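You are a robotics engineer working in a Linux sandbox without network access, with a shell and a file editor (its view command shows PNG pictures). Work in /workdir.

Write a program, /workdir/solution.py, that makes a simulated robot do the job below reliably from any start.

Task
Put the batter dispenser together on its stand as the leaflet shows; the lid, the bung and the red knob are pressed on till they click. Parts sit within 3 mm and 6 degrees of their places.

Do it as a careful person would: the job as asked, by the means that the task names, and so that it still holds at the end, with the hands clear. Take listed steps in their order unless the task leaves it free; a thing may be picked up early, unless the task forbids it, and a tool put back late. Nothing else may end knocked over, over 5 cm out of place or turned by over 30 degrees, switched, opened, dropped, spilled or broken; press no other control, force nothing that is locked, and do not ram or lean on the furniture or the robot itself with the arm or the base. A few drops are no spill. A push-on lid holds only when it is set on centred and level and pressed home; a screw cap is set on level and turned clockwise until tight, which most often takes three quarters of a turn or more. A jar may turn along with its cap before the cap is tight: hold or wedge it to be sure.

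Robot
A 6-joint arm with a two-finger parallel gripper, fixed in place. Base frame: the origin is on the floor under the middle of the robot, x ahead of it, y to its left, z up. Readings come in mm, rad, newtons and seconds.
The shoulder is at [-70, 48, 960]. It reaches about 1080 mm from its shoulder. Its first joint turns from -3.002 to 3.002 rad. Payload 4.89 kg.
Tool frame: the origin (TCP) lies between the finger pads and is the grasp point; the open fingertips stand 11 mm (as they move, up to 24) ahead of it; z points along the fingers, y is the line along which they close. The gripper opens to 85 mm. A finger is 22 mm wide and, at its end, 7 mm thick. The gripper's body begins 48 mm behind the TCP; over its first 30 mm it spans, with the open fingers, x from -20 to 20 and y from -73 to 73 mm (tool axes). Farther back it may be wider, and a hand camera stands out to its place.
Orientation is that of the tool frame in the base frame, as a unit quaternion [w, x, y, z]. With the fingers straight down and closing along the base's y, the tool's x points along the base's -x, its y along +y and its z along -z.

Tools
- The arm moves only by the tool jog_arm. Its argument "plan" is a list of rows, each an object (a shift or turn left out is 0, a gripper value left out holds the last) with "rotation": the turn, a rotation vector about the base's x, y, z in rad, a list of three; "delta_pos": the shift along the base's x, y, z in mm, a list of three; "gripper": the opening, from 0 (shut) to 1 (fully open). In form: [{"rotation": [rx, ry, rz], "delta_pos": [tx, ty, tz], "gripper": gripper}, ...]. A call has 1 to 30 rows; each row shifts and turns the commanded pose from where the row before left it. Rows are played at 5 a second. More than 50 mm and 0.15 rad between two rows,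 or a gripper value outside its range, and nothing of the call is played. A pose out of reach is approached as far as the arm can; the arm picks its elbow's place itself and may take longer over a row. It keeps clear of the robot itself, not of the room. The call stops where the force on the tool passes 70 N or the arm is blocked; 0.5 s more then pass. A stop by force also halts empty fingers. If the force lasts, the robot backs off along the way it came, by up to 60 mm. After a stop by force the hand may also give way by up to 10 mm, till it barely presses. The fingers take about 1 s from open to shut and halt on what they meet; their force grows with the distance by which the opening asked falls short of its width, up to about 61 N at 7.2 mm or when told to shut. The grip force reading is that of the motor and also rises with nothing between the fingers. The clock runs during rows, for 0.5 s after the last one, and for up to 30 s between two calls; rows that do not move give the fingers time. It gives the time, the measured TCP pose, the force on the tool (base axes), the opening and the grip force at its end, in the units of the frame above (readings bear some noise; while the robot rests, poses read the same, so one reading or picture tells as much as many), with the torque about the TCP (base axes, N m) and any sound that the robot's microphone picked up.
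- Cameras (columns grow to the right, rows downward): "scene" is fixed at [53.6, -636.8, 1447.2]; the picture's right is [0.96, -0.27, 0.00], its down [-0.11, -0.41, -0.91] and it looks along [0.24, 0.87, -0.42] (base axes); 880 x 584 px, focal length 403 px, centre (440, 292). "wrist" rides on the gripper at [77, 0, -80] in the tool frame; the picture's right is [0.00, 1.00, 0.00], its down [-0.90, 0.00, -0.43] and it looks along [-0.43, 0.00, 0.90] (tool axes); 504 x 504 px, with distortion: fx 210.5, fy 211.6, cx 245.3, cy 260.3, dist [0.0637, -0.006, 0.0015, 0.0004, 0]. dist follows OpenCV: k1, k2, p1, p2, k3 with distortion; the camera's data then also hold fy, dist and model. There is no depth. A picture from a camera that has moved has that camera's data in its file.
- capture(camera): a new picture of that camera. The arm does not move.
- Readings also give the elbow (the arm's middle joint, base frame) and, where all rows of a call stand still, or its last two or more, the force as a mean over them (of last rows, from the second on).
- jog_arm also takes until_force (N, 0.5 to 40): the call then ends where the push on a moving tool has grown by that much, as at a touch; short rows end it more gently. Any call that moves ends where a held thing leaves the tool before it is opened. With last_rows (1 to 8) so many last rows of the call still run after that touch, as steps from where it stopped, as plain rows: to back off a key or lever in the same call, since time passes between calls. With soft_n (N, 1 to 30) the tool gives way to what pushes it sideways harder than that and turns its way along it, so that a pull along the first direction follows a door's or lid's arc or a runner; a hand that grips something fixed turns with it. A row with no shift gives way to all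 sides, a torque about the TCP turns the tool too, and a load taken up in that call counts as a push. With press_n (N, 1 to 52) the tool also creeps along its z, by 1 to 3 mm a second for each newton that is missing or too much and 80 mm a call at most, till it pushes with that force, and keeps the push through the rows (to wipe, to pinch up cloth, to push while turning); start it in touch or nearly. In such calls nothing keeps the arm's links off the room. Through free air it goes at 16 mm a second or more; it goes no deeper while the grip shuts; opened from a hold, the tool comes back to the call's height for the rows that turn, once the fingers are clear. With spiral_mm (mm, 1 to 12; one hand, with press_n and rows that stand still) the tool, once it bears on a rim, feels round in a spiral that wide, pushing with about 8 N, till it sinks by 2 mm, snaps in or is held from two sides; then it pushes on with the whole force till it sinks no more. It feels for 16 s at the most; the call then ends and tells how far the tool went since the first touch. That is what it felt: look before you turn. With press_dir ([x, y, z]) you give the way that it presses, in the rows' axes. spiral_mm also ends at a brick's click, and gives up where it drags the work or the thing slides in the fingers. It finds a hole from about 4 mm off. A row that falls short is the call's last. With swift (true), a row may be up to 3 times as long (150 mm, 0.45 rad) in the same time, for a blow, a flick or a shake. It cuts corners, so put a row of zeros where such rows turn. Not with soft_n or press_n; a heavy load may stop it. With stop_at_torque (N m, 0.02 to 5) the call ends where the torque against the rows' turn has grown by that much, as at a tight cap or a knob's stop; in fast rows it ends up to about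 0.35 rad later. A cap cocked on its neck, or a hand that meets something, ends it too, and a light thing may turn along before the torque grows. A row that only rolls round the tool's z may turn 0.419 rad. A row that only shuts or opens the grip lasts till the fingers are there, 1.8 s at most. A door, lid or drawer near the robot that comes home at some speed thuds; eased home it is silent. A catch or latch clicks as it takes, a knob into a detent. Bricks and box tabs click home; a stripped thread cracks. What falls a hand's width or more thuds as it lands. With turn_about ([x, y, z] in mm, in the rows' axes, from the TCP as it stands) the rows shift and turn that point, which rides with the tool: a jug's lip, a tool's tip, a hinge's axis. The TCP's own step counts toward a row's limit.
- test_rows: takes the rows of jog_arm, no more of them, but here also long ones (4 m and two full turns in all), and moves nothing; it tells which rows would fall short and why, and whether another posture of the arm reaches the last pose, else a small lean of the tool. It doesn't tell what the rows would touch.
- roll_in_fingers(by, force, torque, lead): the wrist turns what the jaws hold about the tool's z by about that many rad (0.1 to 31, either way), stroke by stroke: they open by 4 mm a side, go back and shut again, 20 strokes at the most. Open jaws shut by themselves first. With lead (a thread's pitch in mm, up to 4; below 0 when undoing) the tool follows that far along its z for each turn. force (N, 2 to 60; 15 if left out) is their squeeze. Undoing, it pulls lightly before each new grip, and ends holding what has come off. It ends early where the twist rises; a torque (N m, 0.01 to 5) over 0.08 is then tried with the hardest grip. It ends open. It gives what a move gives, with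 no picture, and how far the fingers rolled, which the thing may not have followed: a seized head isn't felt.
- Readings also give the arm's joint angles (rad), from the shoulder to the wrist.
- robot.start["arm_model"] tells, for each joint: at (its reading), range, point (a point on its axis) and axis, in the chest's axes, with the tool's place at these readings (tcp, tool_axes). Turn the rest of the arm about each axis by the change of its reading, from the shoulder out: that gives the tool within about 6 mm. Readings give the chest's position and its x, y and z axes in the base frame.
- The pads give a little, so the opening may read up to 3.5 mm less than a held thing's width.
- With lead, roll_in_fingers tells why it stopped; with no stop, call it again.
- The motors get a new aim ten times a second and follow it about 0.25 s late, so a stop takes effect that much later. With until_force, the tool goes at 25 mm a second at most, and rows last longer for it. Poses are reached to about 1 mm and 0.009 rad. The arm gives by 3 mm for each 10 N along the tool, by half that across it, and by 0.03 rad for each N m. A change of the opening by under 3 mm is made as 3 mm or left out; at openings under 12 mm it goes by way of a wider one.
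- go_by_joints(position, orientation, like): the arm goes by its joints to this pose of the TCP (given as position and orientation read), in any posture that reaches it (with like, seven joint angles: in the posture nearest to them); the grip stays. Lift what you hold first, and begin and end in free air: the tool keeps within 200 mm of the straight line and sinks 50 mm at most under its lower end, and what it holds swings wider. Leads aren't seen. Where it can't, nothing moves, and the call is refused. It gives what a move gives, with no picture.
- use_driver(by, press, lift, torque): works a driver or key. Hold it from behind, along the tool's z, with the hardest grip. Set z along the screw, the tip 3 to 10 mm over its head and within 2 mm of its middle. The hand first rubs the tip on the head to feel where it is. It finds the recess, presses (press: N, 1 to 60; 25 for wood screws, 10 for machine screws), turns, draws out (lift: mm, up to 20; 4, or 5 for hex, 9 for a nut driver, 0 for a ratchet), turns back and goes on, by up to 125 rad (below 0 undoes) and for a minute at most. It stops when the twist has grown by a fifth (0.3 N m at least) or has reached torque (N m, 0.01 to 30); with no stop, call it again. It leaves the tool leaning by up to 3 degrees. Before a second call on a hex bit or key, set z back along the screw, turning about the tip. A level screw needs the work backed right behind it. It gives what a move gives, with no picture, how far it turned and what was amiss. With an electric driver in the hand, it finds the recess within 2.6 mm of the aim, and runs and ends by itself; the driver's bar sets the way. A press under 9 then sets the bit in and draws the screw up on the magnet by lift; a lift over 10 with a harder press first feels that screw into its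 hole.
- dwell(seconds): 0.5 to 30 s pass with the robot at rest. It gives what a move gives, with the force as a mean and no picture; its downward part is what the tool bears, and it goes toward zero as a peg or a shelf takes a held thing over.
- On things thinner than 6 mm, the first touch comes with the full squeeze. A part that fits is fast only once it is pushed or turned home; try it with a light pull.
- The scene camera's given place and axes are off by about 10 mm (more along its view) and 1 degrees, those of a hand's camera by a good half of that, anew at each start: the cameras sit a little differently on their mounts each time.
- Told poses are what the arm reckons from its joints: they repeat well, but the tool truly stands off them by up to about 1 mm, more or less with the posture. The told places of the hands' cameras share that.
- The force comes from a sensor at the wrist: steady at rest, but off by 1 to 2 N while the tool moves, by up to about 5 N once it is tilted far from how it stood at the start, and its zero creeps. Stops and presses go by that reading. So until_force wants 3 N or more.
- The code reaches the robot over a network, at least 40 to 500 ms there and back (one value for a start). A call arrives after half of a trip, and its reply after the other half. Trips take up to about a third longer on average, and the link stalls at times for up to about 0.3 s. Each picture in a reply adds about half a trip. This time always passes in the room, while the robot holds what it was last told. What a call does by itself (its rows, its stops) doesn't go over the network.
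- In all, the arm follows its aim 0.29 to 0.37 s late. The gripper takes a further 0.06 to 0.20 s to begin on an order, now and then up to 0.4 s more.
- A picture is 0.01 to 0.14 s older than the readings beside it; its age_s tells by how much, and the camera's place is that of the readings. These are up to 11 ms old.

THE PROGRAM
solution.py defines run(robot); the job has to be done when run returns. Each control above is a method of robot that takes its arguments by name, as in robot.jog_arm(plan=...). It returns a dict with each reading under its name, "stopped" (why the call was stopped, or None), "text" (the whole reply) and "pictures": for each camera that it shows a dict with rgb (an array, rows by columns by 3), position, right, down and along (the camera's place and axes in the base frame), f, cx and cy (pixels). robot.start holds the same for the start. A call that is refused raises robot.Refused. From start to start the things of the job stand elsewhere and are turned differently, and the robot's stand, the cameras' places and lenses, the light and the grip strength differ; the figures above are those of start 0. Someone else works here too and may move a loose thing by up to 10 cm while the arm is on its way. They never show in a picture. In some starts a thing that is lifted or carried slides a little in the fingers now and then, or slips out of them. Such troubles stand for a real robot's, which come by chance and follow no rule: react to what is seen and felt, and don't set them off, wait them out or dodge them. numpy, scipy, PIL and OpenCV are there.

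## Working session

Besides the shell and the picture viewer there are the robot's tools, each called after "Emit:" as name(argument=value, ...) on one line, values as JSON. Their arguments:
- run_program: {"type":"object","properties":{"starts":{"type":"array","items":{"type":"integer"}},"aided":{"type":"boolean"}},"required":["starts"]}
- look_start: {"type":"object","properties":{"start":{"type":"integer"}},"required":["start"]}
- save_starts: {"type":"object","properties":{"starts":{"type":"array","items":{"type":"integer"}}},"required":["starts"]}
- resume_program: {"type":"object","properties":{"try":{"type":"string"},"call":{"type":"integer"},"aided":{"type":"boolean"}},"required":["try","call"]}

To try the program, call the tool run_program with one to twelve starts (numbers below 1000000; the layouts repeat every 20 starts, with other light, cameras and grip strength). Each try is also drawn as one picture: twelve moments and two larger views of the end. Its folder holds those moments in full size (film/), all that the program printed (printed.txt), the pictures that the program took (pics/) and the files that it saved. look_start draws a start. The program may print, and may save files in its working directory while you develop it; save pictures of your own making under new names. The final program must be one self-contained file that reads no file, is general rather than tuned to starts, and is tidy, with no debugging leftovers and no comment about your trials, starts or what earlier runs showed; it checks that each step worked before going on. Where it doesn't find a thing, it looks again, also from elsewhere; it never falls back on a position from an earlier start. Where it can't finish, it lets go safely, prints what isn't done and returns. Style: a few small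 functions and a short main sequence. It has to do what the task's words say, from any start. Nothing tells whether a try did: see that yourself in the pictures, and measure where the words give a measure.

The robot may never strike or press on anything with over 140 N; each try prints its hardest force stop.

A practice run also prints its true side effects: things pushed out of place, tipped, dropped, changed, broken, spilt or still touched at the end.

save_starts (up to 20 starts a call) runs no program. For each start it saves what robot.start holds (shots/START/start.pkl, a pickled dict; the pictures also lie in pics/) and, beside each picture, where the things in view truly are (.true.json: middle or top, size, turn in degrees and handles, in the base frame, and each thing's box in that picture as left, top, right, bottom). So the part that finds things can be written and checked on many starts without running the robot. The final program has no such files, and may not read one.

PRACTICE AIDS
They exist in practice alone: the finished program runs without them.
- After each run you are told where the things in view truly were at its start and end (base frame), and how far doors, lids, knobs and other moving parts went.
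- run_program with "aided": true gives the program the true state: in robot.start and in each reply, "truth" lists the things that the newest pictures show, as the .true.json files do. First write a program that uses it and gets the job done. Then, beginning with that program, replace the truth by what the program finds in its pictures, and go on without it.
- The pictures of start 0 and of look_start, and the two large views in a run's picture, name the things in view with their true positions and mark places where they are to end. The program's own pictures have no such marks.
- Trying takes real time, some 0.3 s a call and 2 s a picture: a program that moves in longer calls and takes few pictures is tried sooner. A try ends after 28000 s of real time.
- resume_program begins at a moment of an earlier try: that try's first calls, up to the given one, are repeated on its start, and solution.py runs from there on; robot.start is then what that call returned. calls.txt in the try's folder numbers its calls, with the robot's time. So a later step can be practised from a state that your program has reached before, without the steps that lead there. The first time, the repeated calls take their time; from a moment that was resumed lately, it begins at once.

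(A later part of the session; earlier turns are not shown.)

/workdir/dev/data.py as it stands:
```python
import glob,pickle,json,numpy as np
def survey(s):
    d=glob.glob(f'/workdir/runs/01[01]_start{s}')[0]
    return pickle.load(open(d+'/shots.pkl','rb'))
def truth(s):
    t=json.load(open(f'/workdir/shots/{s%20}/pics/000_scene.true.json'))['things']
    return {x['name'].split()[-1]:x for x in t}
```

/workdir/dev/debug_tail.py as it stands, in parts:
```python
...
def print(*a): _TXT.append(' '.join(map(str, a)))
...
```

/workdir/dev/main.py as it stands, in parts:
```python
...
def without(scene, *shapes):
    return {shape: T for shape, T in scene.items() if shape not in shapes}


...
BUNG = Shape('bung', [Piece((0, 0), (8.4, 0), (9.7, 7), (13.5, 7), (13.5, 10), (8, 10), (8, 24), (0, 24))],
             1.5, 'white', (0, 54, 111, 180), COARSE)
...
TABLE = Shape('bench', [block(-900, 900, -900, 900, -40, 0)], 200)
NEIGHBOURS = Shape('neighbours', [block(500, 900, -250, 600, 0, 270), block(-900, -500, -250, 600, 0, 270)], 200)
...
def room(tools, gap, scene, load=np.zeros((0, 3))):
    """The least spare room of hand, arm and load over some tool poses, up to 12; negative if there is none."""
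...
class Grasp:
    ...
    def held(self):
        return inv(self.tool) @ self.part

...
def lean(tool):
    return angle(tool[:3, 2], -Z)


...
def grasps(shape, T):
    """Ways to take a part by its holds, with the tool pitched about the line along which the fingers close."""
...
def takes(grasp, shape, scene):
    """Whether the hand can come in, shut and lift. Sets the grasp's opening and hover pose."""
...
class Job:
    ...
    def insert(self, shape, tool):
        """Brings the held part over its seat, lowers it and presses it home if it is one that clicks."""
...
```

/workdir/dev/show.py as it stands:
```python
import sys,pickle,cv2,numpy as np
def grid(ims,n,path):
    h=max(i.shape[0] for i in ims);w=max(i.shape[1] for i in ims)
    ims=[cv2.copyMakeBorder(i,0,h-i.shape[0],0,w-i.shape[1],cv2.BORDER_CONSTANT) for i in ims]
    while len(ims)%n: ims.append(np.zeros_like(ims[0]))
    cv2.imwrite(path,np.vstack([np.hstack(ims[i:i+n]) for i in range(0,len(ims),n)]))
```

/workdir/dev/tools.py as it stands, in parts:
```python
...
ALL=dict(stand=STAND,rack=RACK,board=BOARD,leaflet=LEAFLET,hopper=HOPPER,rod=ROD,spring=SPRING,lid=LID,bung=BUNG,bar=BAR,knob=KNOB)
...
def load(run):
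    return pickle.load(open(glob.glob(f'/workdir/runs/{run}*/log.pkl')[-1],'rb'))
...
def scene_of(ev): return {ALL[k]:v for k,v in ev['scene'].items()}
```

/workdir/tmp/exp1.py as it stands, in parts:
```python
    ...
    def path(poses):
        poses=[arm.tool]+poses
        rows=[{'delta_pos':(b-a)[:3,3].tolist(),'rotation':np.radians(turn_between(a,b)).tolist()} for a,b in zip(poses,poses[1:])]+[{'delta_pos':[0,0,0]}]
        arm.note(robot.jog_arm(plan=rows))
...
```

```bash
cd /workdir; for d in runs/018*; do echo == $d; cut -c1-190 $d/dbg.txt | tail -n +17 | grep -v '^pick\|^insert\|^set_down'; done
```

```text
== runs/018_start41
locate hopper #29 [262.2, 780.7, 812.8] tilt 0.1 yaw -0.1 | true [262.0, 781.0, 814.0] 0 -38.0 m=['sho62', 'rho62', 'fro72'] [2s]
plan hopper #29 final True cost 0 pitch 0 lean 0->0 w3/17 to [418. 640. 936.] tilt 0 m=[] [1s]
check_hold hopper #38 slide [ 0.5  0.2 -0.8] [ 0.3 -0.6  0. ] gap 3.6 err [-0.  -0.7 -0. ] m=['fro57', 'fho69', 'fho69'] [0s]
check_hold hopper #42 slide [0.  0.  0.1] [-0.2  0.  -0. ] gap 3.6 err [-0.1 -0.7  0.7] m=['fho66', 'fho66'] [0s]
      #44 t148.6 [418.9, 640.4, 935.6] F[0.5, -0.4, -1.0] gap 3.6 stopped in row 19: the force on the tool 
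inspect hopper #53 [458.5, 608.4, 865.0] tilt 0.3 yaw 171.8 | true [458.0, 609.0, 866.0] 0 -68.0 off [ 0.8  0.5 -1.2] m=['fst70', 'fho67'] [1s]
locate rod #61 [229.7, 647.9, 833.9] tilt 0.1 yaw 0.3 | true [230.0, 648.0, 834.0] 0 -38.0 m=['rro58', 'fra67', 'fba75'] [2s]
plan rod #61 final True cost 0 pitch 0 lean 0->0 w8/22 to [458. 609. 987.] tilt 0 m=[] [0s]
check_hold rod #69 slide [-0.7 -0.3 -0.1] [-0.1 -0.3  0. ] gap 8.1 err [-0.   0.1 -0.6] m=['fba74', 'fro72', 'fro71'] [0s]
check_hold rod #73 slide [-0.1 -0.   0.4] [-0.1  0.1  0. ] gap 8.1 err [-0.3 -0.1  0.2] m=['fro69', 'fro68'] [0s]
inspect rod #84 [458.1, 608.6, 893.9] tilt 0.2 yaw 51.8 | true [458.0, 609.0, 893.0] 0 -118.0 off [-0.3 -0.1  0.4] m=['fst69', 'fro57'] [1s]
locate spring #97 [534.1, 483.0, 764.5] tilt 0.1 yaw 0.5 | true [534.0, 484.0, 764.0] 0 42.0 m=['fbo82', 'fli60', 'fkn68'] [1s]
plan spring #97 final True cost 0 pitch 0 lean 0->0 w16/30 to [458. 609. 942.] tilt 0 m=[] [1s]
check_hold spring #105 slide [-0.4  0.   0.4] [-0.3 -1.6 -0. ] gap 15.2 err [ 0.2 -0.4  0.5] m=['fkn66', 'fsp51', 'fsp51'] [0s]
check_hold spring #109 slide [-0.3  0.  -0.4] [-0.2 -0.7 -0. ] gap 15.2 err [ 0.1 -0.2 -0.2] m=['fsp52', 'fsp52'] [0s]
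the spring does not sit in its place
spot spring #134 [455.2, 610.6, 909.7] tilt 1.3 yaw 49.8 m=['fbo88', 'fsp5', 'ssp15'] [1s]
review  #134  m=['fbu69', 'fba80', 'fkn90'] [3s]
locate spring #142 [457.3, 608.4, 910.1] tilt 1.0 yaw 49.9 | true [457.0, 608.0, 908.0] 0 38.0 m=['ssp12', 'rsp45', 'fst70'] [2s]
plan spring #142 final True cost 1 pitch 0 lean 1->0 w16/30 to [458. 609. 942.] tilt 0 m=[] [0s]
things have moved round the spring
spot spring #160 [457.3, 608.4, 910.1] tilt 1.0 yaw 49.9 m=['fbo87', 'fsp22', 'ssp20'] [1s]
review  #160  m=['fbu69', 'fba67', 'fkn89'] [3s]
locate spring #168 [456.7, 608.7, 910.8] tilt 1.0 yaw 57.3 | true [457.0, 608.0, 908.0] 0 38.0 m=['ssp13', 'rsp43', 'fst69'] [2s]
plan spring #168 final True cost 1 pitch 0 lean 1->0 w16/30 to [458. 609. 942.] tilt 0 m=[] [0s]
check_hold spring #177 slide [-0.5 -0.   2. ] [-0.5 -0.7 -0. ] gap 15.2 err [-0.6 -0.1 -1.3] m=['fsp30', 'fsp54', 'fsp56'] [0s]
check_hold spring #180 slide [-0.4  0.3  1. ] [ 0.3 -0.5  0. ] gap 15.2 err [-0.3  0.4 -0.1] m=['fsp57', 'fsp57'] [0s]
inspect spring #192 [457.4, 608.2, 910.7] tilt 0.5 yaw 171.4 | true [458.0, 608.0, 908.0] 0 -168.0 off [-0.2 -0.8  2.7] m=['fst68', 'fsp40'] [1s]
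locate lid #202 [682.8, 431.5, 759.9] tilt 0.0 yaw 1.1 | true [683.0, 432.0, 759.0] 0 1.0 m=['rli64', 'fbo84', 'fkn73'] [3s]
plan lid #202 final True cost 0 pitch 0 lean 0->0 w27/41 to [458. 609. 961.] tilt 0 m=[] [0s]
check_hold lid #210 slide [ 0.   0.3 -0.1] [-0.  -0.   0.1] gap 27.9 err [ 0.1 -0.2 -0.4] m=['fkn71', 'fli60', 'fli60'] [0s]
check_hold lid #214 slide [-0.   0.1 -0.1] [-0.1 -0.2  0.1] gap 27.9 err [-0.6  0.1 -0.4] m=['fli56', 'fli56'] [0s]
      #216 t604.6 [457.7, 608.5, 963.4] F[1.0, -1.1, 0.4] gap 27.9 stopped in row 25: the force on the tool 
      #217 t607.4 [457.4, 608.8, 962.1] F[-0.5, -5.1, 30.7] gap 27.9  snap
inspect lid #229 [458.1, 608.1, 940.9] tilt 0.2 yaw -37.9 | true [458.0, 609.0, 941.0] 0 -38.0 off [ 0.3 -0.2 -0.2] m=['fst71', 'fli72'] [1s]
locate bung #237 [457.4, 332.9, 746.9] tilt 110.5 yaw 47.0 | true [457.0, 333.0, 747.0] 111 16.0 m=['rbu68', 'fbo78', 'fkn75'] [2s]
plan bung #237 final False cost 54 pitch 110 lean 0->0 w27/41 to [688. 473. 775.] tilt 110 m=[] [1s]
check_hold bung #245 slide [ 0.3  0.  -0.3] [-0.   0.6  0.2] gap 26.4 err [ 0.4  0.1 -0.3] m=['fbu70', 'fbu56', 'fbu56'] [0s]
check_hold bung #247 slide [ 0.1 -0.  -1.2] [-0.1 -0.7  0.3] gap 26.4 err [ 1.  -0.4 -1.2] m=['fbu61', 'fbu62'] [0s]
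      #249 t686.7 [688.1, 473.4, 773.4] F[0.6, -1.2, 0.4] gap 26.4 stopped in row 6: the force on the tool  
locate bung #260 [687.6, 473.2, 754.9] tilt 110.4 yaw 17.8 | true [688.0, 474.0, 755.0] 111 -13.0 m=['sbu65', 'rbu65', 'fbo83'] [1s]
plan bung #260 final False cost 54 pitch 110 lean 0->0 w27/41 to [688. 473. 775.] tilt 110 m=[] [1s]
check_hold bung #268 slide [ 0.1  0.1 -0.5] [-0.   0.   0.3] gap 26.4 err [ 0.6 -0.2 -1. ] m=['fbu71', 'fbu59', 'fbu59'] [0s]
check_hold bung #269 slide [ 0.2 -0.  -0.1] [-0.  -0.4  0.2] gap 26.4 err [ 0.8 -0.2 -1.1] m=['fbu59', 'fbu59'] [0s]
locate bung #282 [687.5, 473.0, 754.8] tilt 110.0 yaw 13.3 | true [687.0, 473.0, 755.0] 111 -14.0 m=['sbu66', 'rbu66', 'fbo83'] [2s]
plan bung #282 final False cost 54 pitch 110 lean 0->0 w27/41 to [688. 473. 775.] tilt 110 m=[] [1s]
check_hold bung #290 slide [ 0.2 -0.  -1. ] [-0.  -0.3  0.1] gap 26.4 err [ 0.2  0.3 -1.5] m=['fbu71', 'fbu57', 'fbu58'] [0s]
check_hold bung #291 slide [ 0.3 -0.  -0.4] [-0.  -0.1  0.1] gap 26.4 err [ 0.5  0.3 -1.9] m=['fbu59', 'fbu58'] [0s]
      #293 t796.6 [687.7, 473.2, 773.7] F[0.7, -1.0, 1.0] gap 26.4 stopped in row 6: the force on the tool  
locate bung #304 [688.2, 472.9, 754.8] tilt 110.4 yaw 16.1 | true [688.0, 473.0, 755.0] 111 -14.0 m=['sbu65', 'rbu65', 'fbo82'] [2s]
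plan bung #304 final False cost 54 pitch 110 lean 0->0 w27/41 to [688. 473. 775.] tilt 110 m=[] [1s]
check_hold bung #312 slide [ 0.2  0.1 -0.5] [-0.   0.2  0.2] gap 26.4 err [ 0.3 -0.4 -0.9] m=['fbu65', 'fbu59', 'fbu60'] [0s]
check_hold bung #313 slide [ 0.1  0.  -0.1] [-0.  -0.1  0.2] gap 26.4 err [ 0.2  0.6 -1. ] m=['fbu61', 'fbu60'] [0s]
      #315 t852.5 [687.9, 472.9, 774.5] F[0.5, -0.6, 0.2] gap 26.4 stopped in row 6: the force on the tool  
locate bung #326 [687.1, 472.7, 755.0] tilt 110.5 yaw 16.3 | true [687.0, 473.0, 755.0] 111 -13.0 m=['sbu64', 'rbu64', 'fbo80'] [2s]
plan bung #326 final False cost 54 pitch 110 lean 0->0 w27/41 to [688. 473. 775.] tilt 110 m=[] [1s]
check_hold bung #334 slide [ 0.1  0.5 -0.8] [ 0.1 -0.4 -0.1] gap 26.4 err [ 0.7 -0.5 -1.5] m=['fbo88', 'fbu53', 'fbu53'] [0s]
check_hold bung #336 slide [0.1 0.1 0. ] [ 0.  -0.1 -0.1] gap 26.4 err [-0.1 -0.1 -1.5] m=['fbu56', 'fbu57'] [0s]
      #338 t909.1 [687.5, 473.1, 773.7] F[0.4, -0.9, 0.4] gap 26.4 stopped in row 6: the force on the tool  
locate bung #349 [688.0, 473.3, 755.1] tilt 110.9 yaw -15.1 | true [688.0, 474.0, 755.0] 111 -43.0 m=['sbu66', 'rbu66', 'fbo82'] [1s]
plan bung #349 final False cost 54 pitch 111 lean 0->0 w27/41 to [688. 473. 774.] tilt 111 m=[] [1s]
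check_hold bung #357 slide [ 0.2  0.1 -0.2] [ 0.  -0.5  0. ] gap 26.4 err [-0.   0.  -0.9] m=['fbu63', 'fbu55', 'fbu55'] [0s]
check_hold bung #359 slide [ 0.1  0.  -0.3] [-0.   0.  -0.1] gap 26.4 err [ 0.5 -0.1 -1.1] m=['fbu57', 'fbu57'] [0s]
      #361 t964.9 [687.7, 473.4, 773.5] F[0.5, 0.4, 0.5] gap 26.4 stopped in row 6: the force on the tool  
locate bung #372 [687.6, 473.3, 755.1] tilt 110.6 yaw -166.0 | true [688.0, 474.0, 755.0] 111 167.0 m=['sbu65', 'rbu65', 'fbo81'] [2s]
plan bung #372 final False cost 54 pitch 111 lean 0->0 w27/41 to [688. 473. 775.] tilt 111 m=[] [1s]
check_hold bung #380 slide [-0.2 -1.   0.3] [-0.1  0.3 -0.6] gap 26.4 err [-0.6  0.2 -0.4] m=['fbo87', 'fbu50', 'fbu50'] [0s]
check_hold bung #382 slide [-0.2  0.2  0.1] [ 0.  -0.4 -0.1] gap 26.4 err [ 0.2  0.1 -0.5] m=['fbu57', 'fbu57'] [0s]
locate bung #395 [688.1, 472.4, 755.0] tilt 110.2 yaw 163.9 | true [688.0, 473.0, 755.0] 111 136.0 m=['sbu66', 'rbu66', 'fbo82'] [2s]
plan bung #395 final False cost 54 pitch 110 lean 0->0 w27/41 to [688. 473. 775.] tilt 110 m=[] [1s]
check_hold bung #402 slide [ 0.  -0.   0.3] [ 0.  -0.3 -0.2] gap 26.4 err [-0.   0.4 -0.2] m=['fbu65', 'fbu48', 'fbu48'] [0s]
check_hold bung #404 slide [ 0.2 -0.  -0.7] [-0.   0.5  0.1] gap 26.4 err [ 0.2  0.1 -0.2] m=['fbu61', 'fbu60'] [0s]
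locate bung #417 [688.1, 473.3, 754.7] tilt 110.1 yaw 12.9 | true [688.0, 474.0, 755.0] 111 -14.0 m=['sbu63', 'rbu63', 'fbo82'] [2s]
plan bung #417 final False cost 54 pitch 110 lean 0->0 w27/41 to [688. 473. 775.] tilt 110 m=[] [1s]
check_hold bung #425 slide [ 0.1 -0.1 -0.3] [ 0.  -0.3 -0.1] gap 26.4 err [ 0.5 -0.1 -0.2] m=['fbu68', 'fbu55', 'fbu55'] [0s]
check_hold bung #426 slide [ 0.2 -0.  -0.1] [ 0.  0. -0.] gap 26.4 err [ 0.7 -0.1 -0.4] m=['fbu55', 'fbu55'] [0s]
Not in place: bung, bar, knob
end t=1137.1 calls=431 cpu=100
== runs/018_start42
locate hopper #29 [245.3, 710.6, 813.7] tilt 0.4 yaw 0.1 | true [245.0, 710.0, 814.0] 0 -30.0 m=['fro69', 'fra72', 'fba81'] [2s]
plan hopper #29 final True cost 0 pitch 0 lean 0->0 w3/17 to [403. 580. 937.] tilt 0 m=[] [1s]
check_hold hopper #38 slide [-0.5 -0.2 -1.2] [-0.1 -0.5  0. ] gap 3.6 err [-0.5  0.2 -1.1] m=['fba65', 'fho62', 'fho66'] [0s]
check_hold hopper #42 slide [ 0.  -0.1  0.1] [-0.1 -0.2 -0. ] gap 3.6 err [-1.1  0.1 -0.6] m=['fho62', 'fho62'] [0s]
inspect hopper #54 [438.9, 543.4, 865.9] tilt 0.1 yaw 165.7 | true [439.0, 543.0, 866.0] 0 -56.0 off [ 0.5  0.4 -0.8] m=['fst64', 'fho67'] [1s]
locate rod #62 [230.5, 575.2, 833.9] tilt 0.1 yaw 0.3 | true [230.0, 575.0, 834.0] 0 -30.0 m=['fst69', 'fra63', 'fba74'] [2s]
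plan rod #62 final True cost 0 pitch 0 lean 0->0 w8/22 to [438. 544. 987.] tilt 0 m=[] [0s]
check_hold rod #70 slide [-0.7  0.1 -0.9] [-0.1  0.1 -0. ] gap 7.5 err [-1.1 -0.2 -0.8] m=['fba85', 'fro76', 'fro77'] [0s]
check_hold rod #74 slide [-0.1 -0.4  0.1] [0.1 0.1 0. ] gap 7.5 err [-1.3  0.2 -1.1] m=['fro70', 'fro70'] [0s]
      #76 t229.2 [438.0, 543.8, 987.8] F[0.0, 0.1, 0.6] gap 7.5 stopped in row 22: the force on the tool 
inspect rod #85 [439.3, 543.6, 894.5] tilt 0.1 yaw 164.8 | true [439.0, 543.0, 893.0] 0 -34.0 off [0.4 0.7 0.5] m=['fst66', 'fro60'] [1s]
locate spring #94 [534.6, 184.3, 743.1] tilt 90.0 yaw 133.6 | true [534.0, 185.0, 743.0] 90 152.0 m=['ssp77', 'rsp77', 'fbo81'] [1s]
plan spring #94 final False cost 120 pitch 36 lean 54->36 w16/30 to [582. 469. 787.] tilt 0 m=[] [3s]
check_hold spring #102 slide [-4.2 -0.2  4.2] [0.  0.7 0.1] gap 15.1 err [-3.9 -0.2  3.6] m=['fsp64', 'fsp53', 'fsp58'] [0s]
check_hold spring #104 slide [-1.1  0.   1.3] [-0.   0.6  0. ] gap 15.1 err [-5.1  0.7  5.2] m=['fsp65', 'fsp65'] [0s]
locate spring #121 [598.9, 478.7, 764.5] tilt 0.4 yaw 1.3 | true [599.0, 478.0, 764.0] 180 106.0 m=['fli64', 'fkn52', 'fbu64'] [2s]
plan spring #121 final True cost 0 pitch 0 lean 0->0 w16/30 to [438. 544. 942.] tilt 0 m=[] [0s]
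check_hold spring #129 slide [-0.4 -0.1 -0.7] [ 0.3 -2.6  0. ] gap 15.1 err [-0.5  0.9 -1.5] m=['fbu64', 'fsp53', 'fsp56'] [0s]
check_hold spring #133 slide [-0.5 -0.   1.3] [-0.2 -0.9 -0. ] gap 15.1 err [-1.5  0.2  0.5] m=['fsp53', 'fsp56'] [0s]
the spring does not sit in its place
spot spring #158 [586.5, 431.6, 764.2] tilt 0.3 yaw -0.5 m=['fbo82', 'fsp25', 'ssp36'] [1s]
spot lid #158 [601.0, 400.9, 761.7] tilt 0.7 yaw 116.1 m=['fli5', 'sli71'] [1s]
review  #158  m=['fbu81', 'fba81', 'fkn77'] [4s]
spot spring #182  m=['ssp9', 'rsp2', 'ssp17'] [1s]
spot spring #194  m=['ssp14'] [1s]
spot spring #206 [796.2, 526.3, 756.3] tilt 0.4 yaw 0.1 m=['ssp31'] [2s]
spot spring #234  m=['ssp15', 'rsp9', 'ssp18'] [1s]
spot spring #246  m=['ssp25'] [1s]
spot spring #258 [791.4, 526.4, 756.4] tilt 0.5 yaw 0.1 m=['ssp27'] [2s]
spot spring #286  m=['ssp10', 'rsp10', 'ssp18'] [1s]
spot spring #298  m=['ssp10'] [1s]
spot spring #310 [791.6, 526.4, 756.5] tilt 0.3 yaw -0.8 m=['ssp26'] [2s]
spot spring #338  m=['ssp14', 'rsp9', 'ssp17'] [1s]
spot spring #350  m=['ssp24'] [2s]
spot spring #362 [791.2, 526.5, 756.4] tilt 0.5 yaw 0.0 m=['ssp26'] [2s]
spot spring #390  m=['ssp14', 'rsp10', 'ssp19'] [1s]
spot spring #402  m=['ssp14'] [1s]
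spot spring #414  m=['ssp24'] [2s]
the spring was not found
spot spring #438 [793.6, 530.9, 742.4] tilt 89.7 yaw 154.4 m=['fra77', 'fbo88', 'ssp31'] [1s]
review  #438  m=['fbu83', 'fba82', 'fkn80'] [2s]
spot spring #465 [791.1, 530.7, 742.7] tilt 90.2 yaw -167.9 m=['ssp15', 'rsp11', 'ssp30'] [1s]
spot spring #493  m=['ssp15', 'rsp9', 'ssp14'] [1s]
spot spring #505  m=['ssp13'] [1s]
spot spring #517 [790.5, 526.6, 756.5] tilt 0.6 yaw -0.5 m=['ssp26'] [2s]
spot spring #544  m=['ssp9', 'rsp10', 'ssp17'] [1s]
spot spring #556  m=['ssp16'] [1s]
spot spring #568  m=['ssp24'] [2s]
the spring was not found
spot spring #592 [794.2, 530.8, 742.5] tilt 90.5 yaw 171.1 m=['fra77', 'fbo89', 'ssp31'] [1s]
review  #592  m=['fbu83', 'fba82', 'fkn83'] [2s]
spot spring #619 [793.6, 530.8, 742.6] tilt 90.1 yaw -127.2 m=['ssp15', 'rsp10', 'ssp31'] [1s]
spot spring #647  m=['ssp15', 'rsp10', 'ssp19'] [1s]
spot spring #659  m=['ssp10'] [1s]
spot spring #671 [790.7, 526.4, 756.7] tilt 0.4 yaw -0.2 m=['ssp26'] [2s]
spot spring #699  m=['ssp9', 'rsp10', 'ssp21'] [1s]
spot spring #711  m=['ssp16'] [1s]
spot spring #723  m=['ssp24'] [2s]
the spring was not found
spot spring #747 [793.2, 530.9, 742.5] tilt 89.8 yaw 171.5 m=['fra77', 'fbo88', 'ssp30'] [1s]
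review  #747  m=['fbu79', 'fba82', 'fkn82'] [2s]
spot spring #774 [791.5, 531.4, 742.9] tilt 90.3 yaw 5.0 m=['ssp16', 'rsp11', 'ssp31'] [1s]
spot spring #802  m=['ssp15', 'rsp13', 'ssp20'] [1s]
spot spring #814  m=['ssp14'] [1s]
spot spring #826 [790.7, 526.8, 756.3] tilt 0.4 yaw -1.1 m=['ssp26'] [2s]
spot spring #854  m=['ssp8', 'rsp9', 'ssp15'] [1s]
spot spring #866  m=['ssp12'] [1s]
spot spring #878  m=['ssp23'] [2s]
the spring was not found
spot spring #902 [793.6, 530.7, 742.5] tilt 89.9 yaw 169.6 m=['fra77', 'fbo89', 'ssp32'] [1s]
review  #902  m=['fbu82', 'fba82', 'fkn80'] [2s]
spot spring #929 [792.6, 530.6, 742.6] tilt 90.1 yaw -111.9 m=['ssp16', 'rsp11', 'ssp31'] [1s]
spot spring #957  m=['ssp15', 'rsp10', 'ssp16'] [1s]
spot spring #969  m=['ssp14'] [1s]
spot spring #981  m=['ssp23'] [2s]
the spring was not found
spot spring #1005 [792.2, 530.5, 742.5] tilt 89.7 yaw 161.1 m=['fra77', 'fbo89', 'ssp30'] [1s]
review  #1005  m=['fbu81', 'fba82', 'fkn82'] [3s]
spot spring #1032 [792.7, 530.7, 742.7] tilt 90.0 yaw -104.8 m=['ssp16', 'rsp10', 'ssp30'] [1s]
spot spring #1060  m=['ssp15', 'rsp10', 'ssp17'] [1s]
spot spring #1072  m=['ssp11'] [1s]
spot spring #1084 [791.5, 526.6, 756.2] tilt 0.4 yaw -1.2 m=['ssp25'] [2s]
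spot spring #1112  m=['ssp14', 'rsp9', 'ssp18'] [1s]
spot spring #1124  m=['ssp11'] [1s]
spot spring #1136 [791.1, 526.4, 756.4] tilt 0.4 yaw -0.7 m=['ssp26'] [2s]
spot spring #1164  m=['ssp16', 'rsp9', 'ssp16'] [1s]
spot spring #1176  m=['ssp15'] [1s]
spot spring #1188 [790.1, 526.7, 756.3] tilt 0.5 yaw -1.4 m=['ssp27'] [2s]
spot spring #1216  m=['ssp14', 'rsp9', 'ssp18'] [1s]
spot spring #1228  m=['ssp16'] [2s]
spot spring #1240  m=['ssp24'] [2s]
the spring was not found
spot spring #1264 [792.8, 531.3, 742.5] tilt 89.7 yaw -157.2 m=['fra77', 'fbo88', 'ssp32'] [1s]
review  #1264  m=['fbu81', 'fba81', 'fkn82'] [3s]
spot spring #1291 [791.5, 531.5, 742.8] tilt 90.0 yaw -95.0 m=['ssp15', 'rsp12', 'ssp30'] [2s]
spot spring #1319  m=['ssp16', 'rsp13', 'ssp16'] [1s]
spot spring #1331  m=['ssp15'] [1s]
spot spring #1343 [790.7, 526.5, 756.3] tilt 0.4 yaw -0.5 m=['ssp25'] [2s]
spot spring #1371  m=['ssp9', 'rsp9', 'ssp19'] [1s]
spot spring #1383  m=['ssp15'] [1s]
spot spring #1395  m=['ssp24'] [2s]
the spring was not found
Not in place: spring, lid, bung, bar, knob
end t=3270.4 calls=1408 cpu=257
== runs/018_start44
locate hopper #29 [438.7, 658.6, 812.2] tilt 0.4 yaw -0.2 | true [439.0, 659.0, 814.0] 0 -44.0 m=['rho64', 'fro67', 'fba71'] [2s]
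plan hopper #29 final True cost 0 pitch 0 lean 0->0 w3/17 to [536. 533. 936.] tilt 0 m=[] [1s]
check_hold hopper #39 slide [-0.5  0.  -0.5] [ 0.3 -0.6  0. ] gap 3.5 err [-0.2 -0.3  0.8] m=['fro74', 'fho68', 'fho68'] [0s]
check_hold hopper #43 slide [-0.5  0.1 -0.1] [-0.1 -0.3 -0. ] gap 3.5 err [-0.8 -0.4  1.4] m=['fho65', 'fho64'] [0s]
inspect hopper #54 [564.9, 491.0, 864.5] tilt 0.4 yaw 34.9 | true [565.0, 491.0, 866.0] 0 5.0 off [-0.7  0.1 -1.1] m=['fst65', 'fho67'] [1s]
locate rod #62 [392.2, 530.8, 833.7] tilt 0.2 yaw 0.2 | true [392.0, 531.0, 834.0] 0 -44.0 m=['fst68', 'fra65', 'fba75'] [2s]
plan rod #62 final True cost 0 pitch 0 lean 0->0 w8/22 to [566. 491. 986.] tilt 0 m=[] [0s]
check_hold rod #70 slide [-0.2  0.3 -0.1] [ 0.4 -0.2 -0. ] gap 8.0 err [-0.5 -0.4  0.1] m=['fba75', 'fro66', 'fro67'] [0s]
check_hold rod #74 slide [-0.3  0.4 -0.5] [-0.  -0.2 -0. ] gap 8.0 err [-0.3 -0.6  0.1] m=['fro71', 'fro71'] [0s]
      #76 t216.1 [566.8, 491.3, 987.2] F[-0.2, 0.0, 0.4] gap 8.0 stopped in row 22: the force on the tool 
inspect rod #85 [565.6, 491.3, 893.6] tilt 0.5 yaw 34.9 | true [566.0, 491.0, 893.0] 1 1.0 off [-0.7 -0.1  0.5] m=['fst63', 'fro63'] [1s]
locate spring #99 [681.4, 435.6, 742.9] tilt 89.8 yaw 138.5 | true [682.0, 436.0, 743.0] 90 45.0 m=['rsp66', 'fbo81', 'fli58'] [2s]
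plan spring #99 final True cost 120 pitch 44 lean 46->44 w16/30 to [550. 480. 935.] tilt 0 m=[] [1s]
check_hold spring #108 slide [-3.   0.   5.3] [-0.   1.1  0. ] gap 15.4 err [-3.  -0.5  4.6] m=['fst66', 'fsp43', 'fsp45'] [0s]
check_hold spring #112 slide [-1.   0.3  0.9] [-0.  -2.9  0. ] gap 15.4 err [-3.7  0.1  6.4] m=['fsp63', 'fsp62'] [0s]
      #114 t314.8 [544.6, 475.7, 1033.8] F[2.0, 2.7, 1.8] gap 15.4 stopped in row 7: the force on the tool  
check_hold spring #116 slide [-0.   0.1 -0.6] [-0.   0.4  0.1] gap 15.4 err [-3.5  0.1  5.8] m=['fst72', 'fsp59', 'fsp63'] [0s]
      #118 t319.6 [544.6, 475.7, 1033.3] F[1.7, 2.6, 2.3] gap 15.4 stopped in row 7: the force on the tool  
check_hold spring #120 slide [ 0.  -0.   0.4] [-0.  -0.4  0. ] gap 15.4 err [-3.3  0.6  5.5] m=['fst75', 'fsp58', 'fsp57'] [0s]
      #122 t324.4 [545.1, 476.1, 1033.5] F[2.3, 2.5, 2.0] gap 15.4 stopped in row 7: the force on the tool  
the spring does not go in
check_hold spring #127 slide [-0.   0.2 -0.4] [ 0.  0. -0.] gap 15.4 err [-3.6  0.2  5.7] m=['fst74', 'fsp65', 'fsp64'] [0s]
review  #145  m=['fbu77', 'fba81', 'fkn85'] [2s]
locate spring #155 [728.5, 406.5, 764.3] tilt 0.0 yaw 0.7 | true [729.0, 407.0, 764.0] 180 109.0 m=['rsp67', 'fbo79', 'fli59'] [1s]
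plan spring #155 final True cost 0 pitch 0 lean 0->0 w16/30 to [566. 491. 941.] tilt 0 m=[] [0s]
check_hold spring #163 slide [-0.4 -0.1 -1. ] [-0.3 -0.7 -0. ] gap 15.7 err [-0.5 -0.3 -1. ] m=['fsp38', 'fsp49', 'fsp53'] [0s]
check_hold spring #167 slide [-0.3  0.1  1. ] [-0.2 -0.8 -0. ] gap 15.7 err [-0.5 -0.  -0.2] m=['fsp50', 'fsp50'] [0s]
the spring does not sit in its place
spot spring #191 [562.7, 489.8, 910.4] tilt 0.7 yaw 157.3 m=['fbo88', 'fsp8', 'ssp11'] [1s]
review  #191  m=['fbu78', 'fba78', 'fkn84'] [3s]
locate spring #199 [565.2, 490.7, 910.2] tilt 0.7 yaw 160.7 | true [565.0, 491.0, 908.0] 180 -151.0 m=['ssp10', 'rsp47', 'fst60'] [2s]
plan spring #199 final True cost 1 pitch 0 lean 1->0 w16/30 to [566. 491. 942.] tilt 0 m=[] [0s]
check_hold spring #208 slide [-0.2 -0.1  1. ] [ 0.1 -0.2  0. ] gap 15.4 err [-0.5 -0.2 -0.5] m=['fsp33', 'fsp56', 'fsp56'] [0s]
check_hold spring #210 slide [-0.4 -0.1  0.8] [ 0.  -1.4  0. ] gap 15.4 err [-1.1  0.2 -0.1] m=['fsp56', 'fsp56'] [0s]
the spring does not sit in its place
spot spring #234 [562.9, 489.5, 910.8] tilt 0.8 yaw 157.0 m=['fbo87', 'fsp13', 'ssp18'] [1s]
review  #234  m=['fbu80', 'fba77', 'fkn85'] [3s]
locate spring #242 [565.1, 490.2, 910.9] tilt 0.6 yaw 164.9 | true [565.0, 490.0, 908.0] 180 -97.0 m=['ssp7', 'rsp48', 'fst59'] [2s]
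plan spring #242 final True cost 1 pitch 0 lean 1->0 w16/30 to [566. 491. 942.] tilt 0 m=[] [0s]
things have moved round the spring
spot spring #259 [565.1, 490.2, 910.9] tilt 0.6 yaw 164.9 m=['fbo83', 'fsp16', 'ssp26'] [1s]
review  #259  m=['fbu77', 'fba81', 'fkn87'] [3s]
locate spring #267 [562.7, 489.2, 911.1] tilt 0.9 yaw 168.4 | true [565.0, 490.0, 908.0] 180 -97.0 m=['ssp23', 'rsp46', 'fst60'] [2s]
plan spring #267 final True cost 1 pitch 0 lean 1->0 w16/30 to [566. 491. 942.] tilt 0 m=[] [0s]
check_hold spring #275 slide [-0.5  0.  -0.7] [-0.1 -1.6 -0. ] gap 15.4 err [ 1.7 -0.2 -4.1] m=['fsp25', 'fsp42', 'fsp41'] [0s]
check_hold spring #277 slide [-0.2 -0.3  0.4] [-0.1 -1.1 -0. ] gap 15.4 err [ 1.3 -0.4 -3.2] m=['fsp51', 'fsp56'] [0s]
      #280 t687.2 [565.6, 491.6, 944.4] F[0.0, -0.5, 0.0] gap 15.4 stopped in row 7: the force on the tool  
inspect spring #289 [565.5, 491.4, 910.3] tilt 0.4 yaw 33.9 | true [566.0, 491.0, 908.0] 179 -100.0 off [-0.5  0.4  2.4] m=['fst61', 'fsp44'] [1s]
locate lid #298 [712.9, 282.0, 759.7] tilt 0.2 yaw 147.7 | true [713.0, 282.0, 759.0] 0 148.0 m=['fbo76', 'fkn76', 'fbu63'] [3s]
plan lid #298 final True cost 0 pitch 0 lean 0->0 w27/41 to [566. 491. 961.] tilt 0 m=[] [0s]
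check_hold lid #306 slide [ 0.1  0.  -0.7] [-0.2  0.1 -0. ] gap 28.2 err [-0.1  0.1 -0.8] m=['fkn69', 'fli54', 'fli54'] [0s]
check_hold lid #310 slide [0.2 0.1 0.6] [0.1 0.1 0.3] gap 28.2 err [-0.5  0.  -0.3] m=['fli55', 'fli55'] [0s]
      #312 t769.5 [565.9, 491.4, 961.9] F[0.8, 0.5, -0.3] gap 28.2 stopped in row 25: the force on the tool 
      #313 t772.0 [566.2, 491.6, 960.7] F[-4.5, -2.5, 31.4] gap 28.2  snap
inspect lid #325 [565.7, 491.7, 940.6] tilt 0.2 yaw -40.2 | true [566.0, 492.0, 941.0] 0 -40.0 off [-0.5  0.5 -0.1] m=['fst64', 'fli70'] [1s]
locate bung #333 [596.5, 234.5, 755.2] tilt 1.5 yaw -0.0 | true [597.0, 235.0, 755.0] 0 112.0 m=['rbu69', 'fbo73', 'fkn66'] [3s]
plan bung #333 final True cost 2 pitch 0 lean 2->0 w16/30 to [592. 469. 967.] tilt 0 m=[] [0s]
check_hold bung #342 slide [-0.2 -0.   0.1] [-0.1  0.9  0. ] gap 16.6 err [-0.4 -0.1  0.4] m=['fkn61', 'fbu43', 'fbu43'] [0s]
check_hold bung #346 slide [0.2 0.  0. ] [-0.1  1.4  0. ] gap 16.6 err [-0.  -0.2  0.6] m=['fbu48', 'fbu49'] [0s]
      #348 t857.5 [591.0, 469.5, 975.1] F[1.2, 0.6, 1.1] gap 16.6 stopped in row 8: the force on the tool  
check_hold bung #350 slide [ 0.4 -0.1  0.2] [-0.1  1.3  0. ] gap 16.6 err [-0.2 -0.   0.3] m=['fst76', 'fbu52', 'fbu52'] [0s]
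      #352 t862.7 [591.1, 469.4, 975.1] F[0.9, 0.8, 1.2] gap 16.6 stopped in row 9: the force on the tool  
      #354 t866.7 [591.5, 470.1, 966.6] F[0.7, 0.6, 0.9] gap 16.6 stopped in row 4: the force on the tool  snap
inspect bung #367 [592.2, 469.6, 943.3] tilt 1.5 yaw 110.8 | true [592.0, 470.0, 943.0] 0 -56.0 off [-0.6  1.  -0.3] m=['fst56', 'fbu70'] [1s]
locate bar #383 [515.3, 608.0, 749.8] tilt 0.6 yaw 55.9 | true [516.0, 608.0, 750.0] 0 -124.0 m=['rba75', 'fst62', 'fra62'] [7s]
no way to take the bar
review  #396  m=['fbo88', 'fba79', 'fkn81'] [2s]
locate bar #411 [515.4, 607.9, 749.8] tilt 0.7 yaw -123.9 | true [516.0, 608.0, 750.0] 0 -124.0 m=['rba76', 'fst60', 'fra61'] [7s]
no way to take the bar
review  #423  m=['fbo86', 'fba77', 'fkn83'] [1s]
locate bar #438 [515.4, 607.8, 750.2] tilt 0.7 yaw 56.0 | true [516.0, 608.0, 750.0] 0 -124.0 m=['rba75', 'fst60', 'fra59'] [8s]
no way to take the bar
review  #451  m=['fbo82', 'fba82', 'fkn89'] [1s]
locate bar #466 [515.4, 608.0, 749.9] tilt 0.6 yaw 56.1 | true [516.0, 608.0, 750.0] 0 -124.0 m=['rba77', 'fst61', 'fra61'] [7s]
no way to take the bar
review  #479  m=['fbo87', 'fba77', 'fkn85'] [1s]
locate bar #494 [515.3, 607.9, 749.9] tilt 0.2 yaw -124.1 | true [516.0, 608.0, 750.0] 0 -124.0 m=['rba74', 'fst61', 'fra60'] [7s]
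no way to take the bar
review  #506  m=['fbo87', 'fba73', 'fkn86'] [1s]
locate bar #521 [515.4, 608.0, 749.7] tilt 0.3 yaw -124.1 | true [516.0, 608.0, 750.0] 0 -124.0 m=['rba76', 'fst61', 'fra61'] [8s]
no way to take the bar
review  #534  m=['fbo83', 'fba83', 'fkn85'] [1s]
locate bar #549 [515.6, 607.9, 750.0] tilt 0.1 yaw -124.0 | true [516.0, 608.0, 750.0] 0 -124.0 m=['rba74', 'fst62', 'fra60'] [7s]
no way to take the bar
review  #562  m=['fbo88', 'fba78', 'fkn85'] [1s]
locate bar #577 [515.4, 607.8, 749.8] tilt 0.6 yaw -124.0 | true [516.0, 608.0, 750.0] 0 -124.0 m=['rba77', 'fst61', 'fra60'] [8s]
no way to take the bar
review  #589  m=['fbo86', 'fba77', 'fkn84'] [1s]
locate bar #604 [515.4, 608.0, 749.9] tilt 0.3 yaw -124.0 | true [516.0, 608.0, 750.0] 0 -124.0 m=['rba76', 'fst60', 'fra59'] [7s]
no way to take the bar
Not in place: bar, knob
end t=1506.9 calls=605 cpu=177
== runs/018_start45
locate hopper #29 [409.4, 638.8, 812.7] tilt 0.3 yaw 0.5 | true [409.0, 639.0, 814.0] 0 -42.0 m=['rho61', 'fro61', 'fba72'] [5s]
plan hopper #29 final True cost 0 pitch 0 lean 0->0 w3/17 to [528. 523. 936.] tilt 0 m=[] [1s]
check_hold hopper #39 slide [-1.  -0.1 -0.1] [ 0.  -0.3  0. ] gap 3.6 err [-0.9  0.3  1.1] m=['fho49', 'fho60', 'fho60'] [0s]
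check_hold hopper #43 slide [-0.1 -0.1 -0.3] [-0.  -0.2  0. ] gap 3.6 err [-1.  -1.4  0.4] m=['fho67', 'fho67'] [0s]
inspect hopper #54 [558.4, 482.9, 865.1] tilt 0.4 yaw 156.7 | true [558.0, 483.0, 866.0] 0 52.0 off [-0.7  0.8 -0.9] m=['fst63', 'fho63'] [1s]
locate rod #62 [365.6, 509.9, 833.9] tilt 0.2 yaw 0.3 | true [365.0, 510.0, 834.0] 0 -42.0 m=['fst69', 'fra64', 'fba74'] [2s]
plan rod #62 final True cost 0 pitch 0 lean 0->0 w8/22 to [559. 483. 987.] tilt 0 m=[] [0s]
check_hold rod #70 slide [-0.5 -0.4 -0.5] [-0.1 -0.3  0. ] gap 7.5 err [-0.4  0.6 -0.6] m=['fba65', 'fro61', 'fro66'] [0s]
check_hold rod #74 slide [0.1 0.1 0.8] [0.  0.4 0. ] gap 7.5 err [-0.9 -0.5 -0.1] m=['fro56', 'fro55'] [0s]
inspect rod #85 [557.5, 483.1, 894.0] tilt 0.6 yaw 156.5 | true [557.0, 484.0, 894.0] 1 112.0 off [-0.5  0.2  0.6] m=['fst61', 'fro58'] [1s]
locate spring #97 [706.7, 363.3, 764.2] tilt 0.1 yaw 0.4 | true [707.0, 364.0, 764.0] 0 -167.0 m=['fbo76', 'fli26', 'fkn44'] [1s]
plan spring #97 final True cost 0 pitch 0 lean 0->0 w16/30 to [559. 482. 942.] tilt 0 m=[] [1s]
recheck lid #101  m=['fli13', 'fli19', 'sli32'] [1s]
things have moved round the spring
spot lid #115 [826.1, 258.8, 742.2] tilt 175.6 yaw -19.6 m=['fbo77', 'fsp49', 'sli38'] [4s]
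review  #115  m=['fbu80', 'fba76', 'fkn82'] [6s]
recheck lid #125  m=['fli22', 'fli22', 'sli29'] [4s]
locate spring #125 [706.8, 363.2, 763.9] tilt 0.3 yaw 0.0 | true [707.0, 364.0, 764.0] 0 -167.0 m=[] [6s]
plan spring #125 final True cost 0 pitch 0 lean 0->0 w16/30 to [559. 482. 942.] tilt 0 m=[] [0s]
check_hold spring #133 slide [-0.3 -0.  -0.8] [ 0.7 -2.2  0. ] gap 15.6 err [-0.8 -0.4 -0.5] m=['fkn36', 'fsp37', 'fsp38'] [0s]
check_hold spring #137 slide [-0.5  0.1  0.6] [ 0.4 -0.6  0. ] gap 15.6 err [-0.8  0.4  0.5] m=['fsp42', 'fsp43'] [0s]
the spring does not sit in its place
spot spring #162 [835.9, 255.0, 756.5] tilt 0.3 yaw -0.2 m=['fbo76', 'fsp3', 'ssp43'] [1s]
spot lid #162 [830.7, 255.9, 755.8] tilt 7.8 yaw -161.0 m=['sli64'] [5s]
review  #162  m=['fbu77', 'fba74', 'fkn66'] [8s]
spot spring #174  m=['ssp18'] [1s]
spot spring #186  m=['ssp18'] [2s]
spot spring #198  m=['ssp12'] [2s]
the spring was not found
spot spring #222  m=['fra79', 'fbo83', 'ssp16'] [1s]
review  #222  m=['fbu82', 'fba77', 'fkn80'] [3s]
spot spring #234  m=['ssp11'] [1s]
spot spring #246  m=['ssp10'] [2s]
spot spring #258  m=['ssp13'] [2s]
the spring was not found
spot spring #282  m=['fra76', 'fbo78', 'ssp14'] [1s]
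review  #282  m=['fbu75', 'fba77', 'fkn77'] [3s]
spot spring #294  m=['ssp13'] [1s]
spot spring #306  m=['ssp12'] [2s]
spot spring #318  m=['ssp12'] [2s]
the spring was not found
spot spring #342  m=['fra74', 'fbo77', 'ssp9'] [1s]
review  #342  m=['fbu72', 'fba75', 'fkn65'] [3s]
spot spring #354  m=['ssp17'] [1s]
spot spring #366  m=['ssp16'] [2s]
spot spring #378  m=['ssp13'] [2s]
the spring was not found
spot spring #402  m=['fra78', 'fbo83', 'ssp17'] [1s]
review  #402  m=['fbu81', 'fba76', 'fkn81'] [3s]
spot spring #414  m=['ssp7'] [1s]
spot spring #426  m=['ssp10'] [2s]
spot spring #438  m=['ssp12'] [2s]
the spring was not found
spot spring #462  m=['fra76', 'fbo78', 'ssp19'] [1s]
review  #462  m=['fbu76', 'fba77', 'fkn78'] [3s]
spot spring #474  m=['ssp21'] [1s]
spot spring #486  m=['ssp17'] [2s]
spot spring #498  m=['ssp13'] [2s]
the spring was not found
spot spring #522  m=['fra74', 'fbo77', 'ssp12'] [1s]
review  #522  m=['fbu75', 'fba74', 'fkn63'] [3s]
spot spring #534  m=['ssp19'] [1s]
spot spring #546  m=['ssp18'] [2s]
spot spring #558  m=['ssp13'] [2s]
the spring was not found
Not in place: spring, lid, bung, bar, knob
end t=1400.8 calls=571 cpu=148
```

```bash
cd /workdir
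cat > tmp/p.py <<'E'
import sys;sys.path.insert(0,'dev')
from tools import *
from collections import Counter
def job_of(ev):
    j=Job.__new__(Job);j.scene=scene_of(ev);j.bounds={(TABLE if k=='bench' else NEIGHBOURS):T for k,T in ev['bounds'].items()};j.done=[ALL[k] for k in ev['done']]
    return j
def blockers(tool,gap,scene):
    return {s.name:round(room([tool],gap,{s:T}),1) for s,T in scene.items() if room([tool],gap,{s:T})<0}
if __name__=='__main__':
    st,LOG,EV=load('018_start41');ev=[e for e in EV if e['name']=='plan' and e['shape']=='bung'][1];j=job_of(ev)
    sc={**j.scene,**j.bounds};T=j.scene[BUNG]
    gs=[g for g in grasps(BUNG,T)]
    ok=[g for g in gs if takes(g,BUNG,sc)]
    print(len(gs),len(ok))
    print(sorted({(round(g.pitch),round(lean(g.tool)*np.sign(g.tool[2,0])),g.width) for g in gs}))
    for g in gs:
        if g.tool[2,0]>0 and lean(g.tool)<56: print(round(g.pitch),round(lean(g.tool)),g.width,g.held[:3,3].round(1),blockers(g.tool,g.width,without(sc,BUNG)),g in ok if 0 else any(g is o for o in ok))
E
python tmp/p.py | head -50
```

```text
72 1
[(50, -60, 16), (50, -60, 27), (50, 60, 16), (50, 60, 27), (56, -54, 16), (56, -54, 27), (56, 54, 16), (56, 54, 27), (62, -48, 16), (62, -48, 27), (62, 48, 16), (62, 48, 27)]
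56 54 16 [14.9  0.  28.3] {'stand': -99, 'leaflet': -99, 'rack': -99, 'board': -99, 'knob': -99, 'bar': -99, 'hopper': -99, 'rod': -99, 'spring': -99, 'lid': -99, 'bench': -99, 'neighbours': -99} False
56 54 16 [14.9 -0.  30.8] {'stand': -99, 'leaflet': -99, 'rack': -99, 'board': -99, 'knob': -99, 'bar': -99, 'hopper': -99, 'rod': -99, 'spring': -99, 'lid': -99, 'bench': -99, 'neighbours': -99} False
56 54 16 [11.4  0.  30.3] {'stand': -99, 'leaflet': -99, 'rack': -99, 'board': -99, 'knob': -99, 'bar': -99, 'hopper': -99, 'rod': -99, 'spring': -99, 'lid': -99, 'bench': -99, 'neighbours': -99} False
56 54 16 [ 8.4  0.  30.8] {'stand': -99, 'leaflet': -99, 'rack': -99, 'board': -99, 'knob': -99, 'bar': -99, 'hopper': -99, 'rod': -99, 'spring': -99, 'lid': -99, 'bench': -99, 'neighbours': -99} False
62 48 16 [15.9  0.  26.7] {'stand': -99, 'leaflet': -99, 'rack': -99, 'board': -99, 'knob': -99, 'bar': -99, 'hopper': -99, 'rod': -99, 'spring': -99, 'lid': -99, 'bench': -99, 'neighbours': -99} False
62 48 16 [15.9  0.  29.2] {'stand': -99, 'leaflet': -99, 'rack': -99, 'board': -99, 'knob': -99, 'bar': -99, 'hopper': -99, 'rod': -99, 'spring': -99, 'lid': -99, 'bench': -99, 'neighbours': -99} False
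62 48 16 [12.4 -0.  28.7] {'stand': -99, 'leaflet': -99, 'rack': -99, 'board': -99, 'knob': -99, 'bar': -99, 'hopper': -99, 'rod': -99, 'spring': -99, 'lid': -99, 'bench': -99, 'neighbours': -99} False
62 48 16 [ 9.4  0.  29.2] {'stand': -99, 'leaflet': -99, 'rack': -99, 'board': -99, 'knob': -99, 'bar': -99, 'hopper': -99, 'rod': -99, 'spring': -99, 'lid': -99, 'bench': -99, 'neighbours': -99} False
56 54 16 [17.4  0.  32. ] {'stand': -99, 'leaflet': -99, 'rack': -99, 'board': -99, 'knob': -99, 'bar': -99, 'hopper': -99, 'rod': -99, 'spring': -99, 'lid': -99, 'bench': -99, 'neighbours': -99} False
56 54 16 [17.4  0.  32.5] {'stand': -99, 'leaflet': -99, 'rack': -99, 'board': -99, 'knob': -99, 'bar': -99, 'hopper': -99, 'rod': -99, 'spring': -99, 'lid': -99, 'bench': -99, 'neighbours': -99} False
56 54 16 [13.9  0.  32. ] {'stand': -99, 'leaflet': -99, 'rack': -99, 'board': -99, 'knob': -99, 'bar': -99, 'hopper': -99, 'rod': -99, 'spring': -99, 'lid': -99, 'bench': -99, 'neighbours': -99} False
56 54 16 [10.9  0.  32.5] {'stand': -99, 'leaflet': -99, 'rack': -99, 'board': -99, 'knob': -99, 'bar': -99, 'hopper': -99, 'rod': -99, 'spring': -99, 'lid': -99, 'bench': -99, 'neighbours': -99} False
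62 48 16 [18.5  0.  30.1] {'stand': -99, 'leaflet': -99, 'rack': -99, 'board': -99, 'knob': -99, 'bar': -99, 'hopper': -99, 'rod': -99, 'spring': -99, 'lid': -99, 'bench': -99, 'neighbours': -99} False
62 48 16 [18.5  0.  30.6] {'stand': -99, 'leaflet': -99, 'rack': -99, 'board': -99, 'knob': -99, 'bar': -99, 'hopper': -99, 'rod': -99, 'spring': -99, 'lid': -99, 'bench': -99, 'neighbours': -99} False
62 48 16 [15.   0.  30.1] {'stand': -99, 'leaflet': -99, 'rack': -99, 'board': -99, 'knob': -99, 'bar': -99, 'hopper': -99, 'rod': -99, 'spring': -99, 'lid': -99, 'bench': -99, 'neighbours': -99} False
62 48 16 [12.   0.  30.6] {'stand': -99, 'leaflet': -99, 'rack': -99, 'board': -99, 'knob': -99, 'bar': -99, 'hopper': -99, 'rod': -99, 'spring': -99, 'lid': -99, 'bench': -99, 'neighbours': -99} False
56 54 27 [ 7.   0.  24.4] {'stand': -99, 'leaflet': -99, 'rack': -99, 'board': -99, 'knob': -99, 'bar': -99, 'hopper': -99, 'rod': -99, 'spring': -99, 'lid': -99, 'bench': -99, 'neighbours': -99} False
56 54 27 [ 7.   0.  24.9] {'stand': -99, 'leaflet': -99, 'rack': -99, 'board': -99, 'knob': -99, 'bar': -99, 'hopper': -99, 'rod': -99, 'spring': -99, 'lid': -99, 'bench': -99, 'neighbours': -99} False
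56 54 27 [ 3.5  0.  24.4] {'stand': -99, 'leaflet': -99, 'rack': -99, 'board': -99, 'knob': -99, 'bar': -99, 'hopper': -99, 'rod': -99, 'spring': -99, 'lid': -99, 'bench': -99, 'neighbours': -99} False
56 54 27 [ 0.5  0.  24.9] {'stand': -99, 'leaflet': -99, 'rack': -99, 'board': -99, 'knob': -99, 'bar': -99, 'hopper': -99, 'rod': -99, 'spring': -99, 'lid': -99, 'bench': -99, 'neighbours': -99} False
62 48 27 [ 7.5  0.  23.7] {'stand': -99, 'leaflet': -99, 'rack': -99, 'board': -99, 'knob': -99, 'bar': -99, 'hopper': -99, 'rod': -99, 'spring': -99, 'lid': -99, 'bench': -99, 'neighbours': -99} False
62 48 27 [ 7.5  0.  24.2] {'stand': -99, 'leaflet': -99, 'rack': -99, 'board': -99, 'knob': -99, 'bar': -99, 'hopper': -99, 'rod': -99, 'spring': -99, 'lid': -99, 'bench': -99, 'neighbours': -99} False
62 48 27 [ 4.   0.  23.7] {'stand': -99, 'leaflet': -99, 'rack': -99, 'board': -99, 'knob': -99, 'bar': -99, 'hopper': -99, 'rod': -99, 'spring': -99, 'lid': -99, 'bench': -99, 'neighbours': -99} False
62 48 27 [ 1.   0.  24.2] {'stand': -99, 'leaflet': -99, 'rack': -99, 'board': -99, 'knob': -99, 'bar': -99, 'hopper': -99, 'rod': -99, 'spring': -99, 'lid': -99, 'bench': -99, 'neighbours': -99} False
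```

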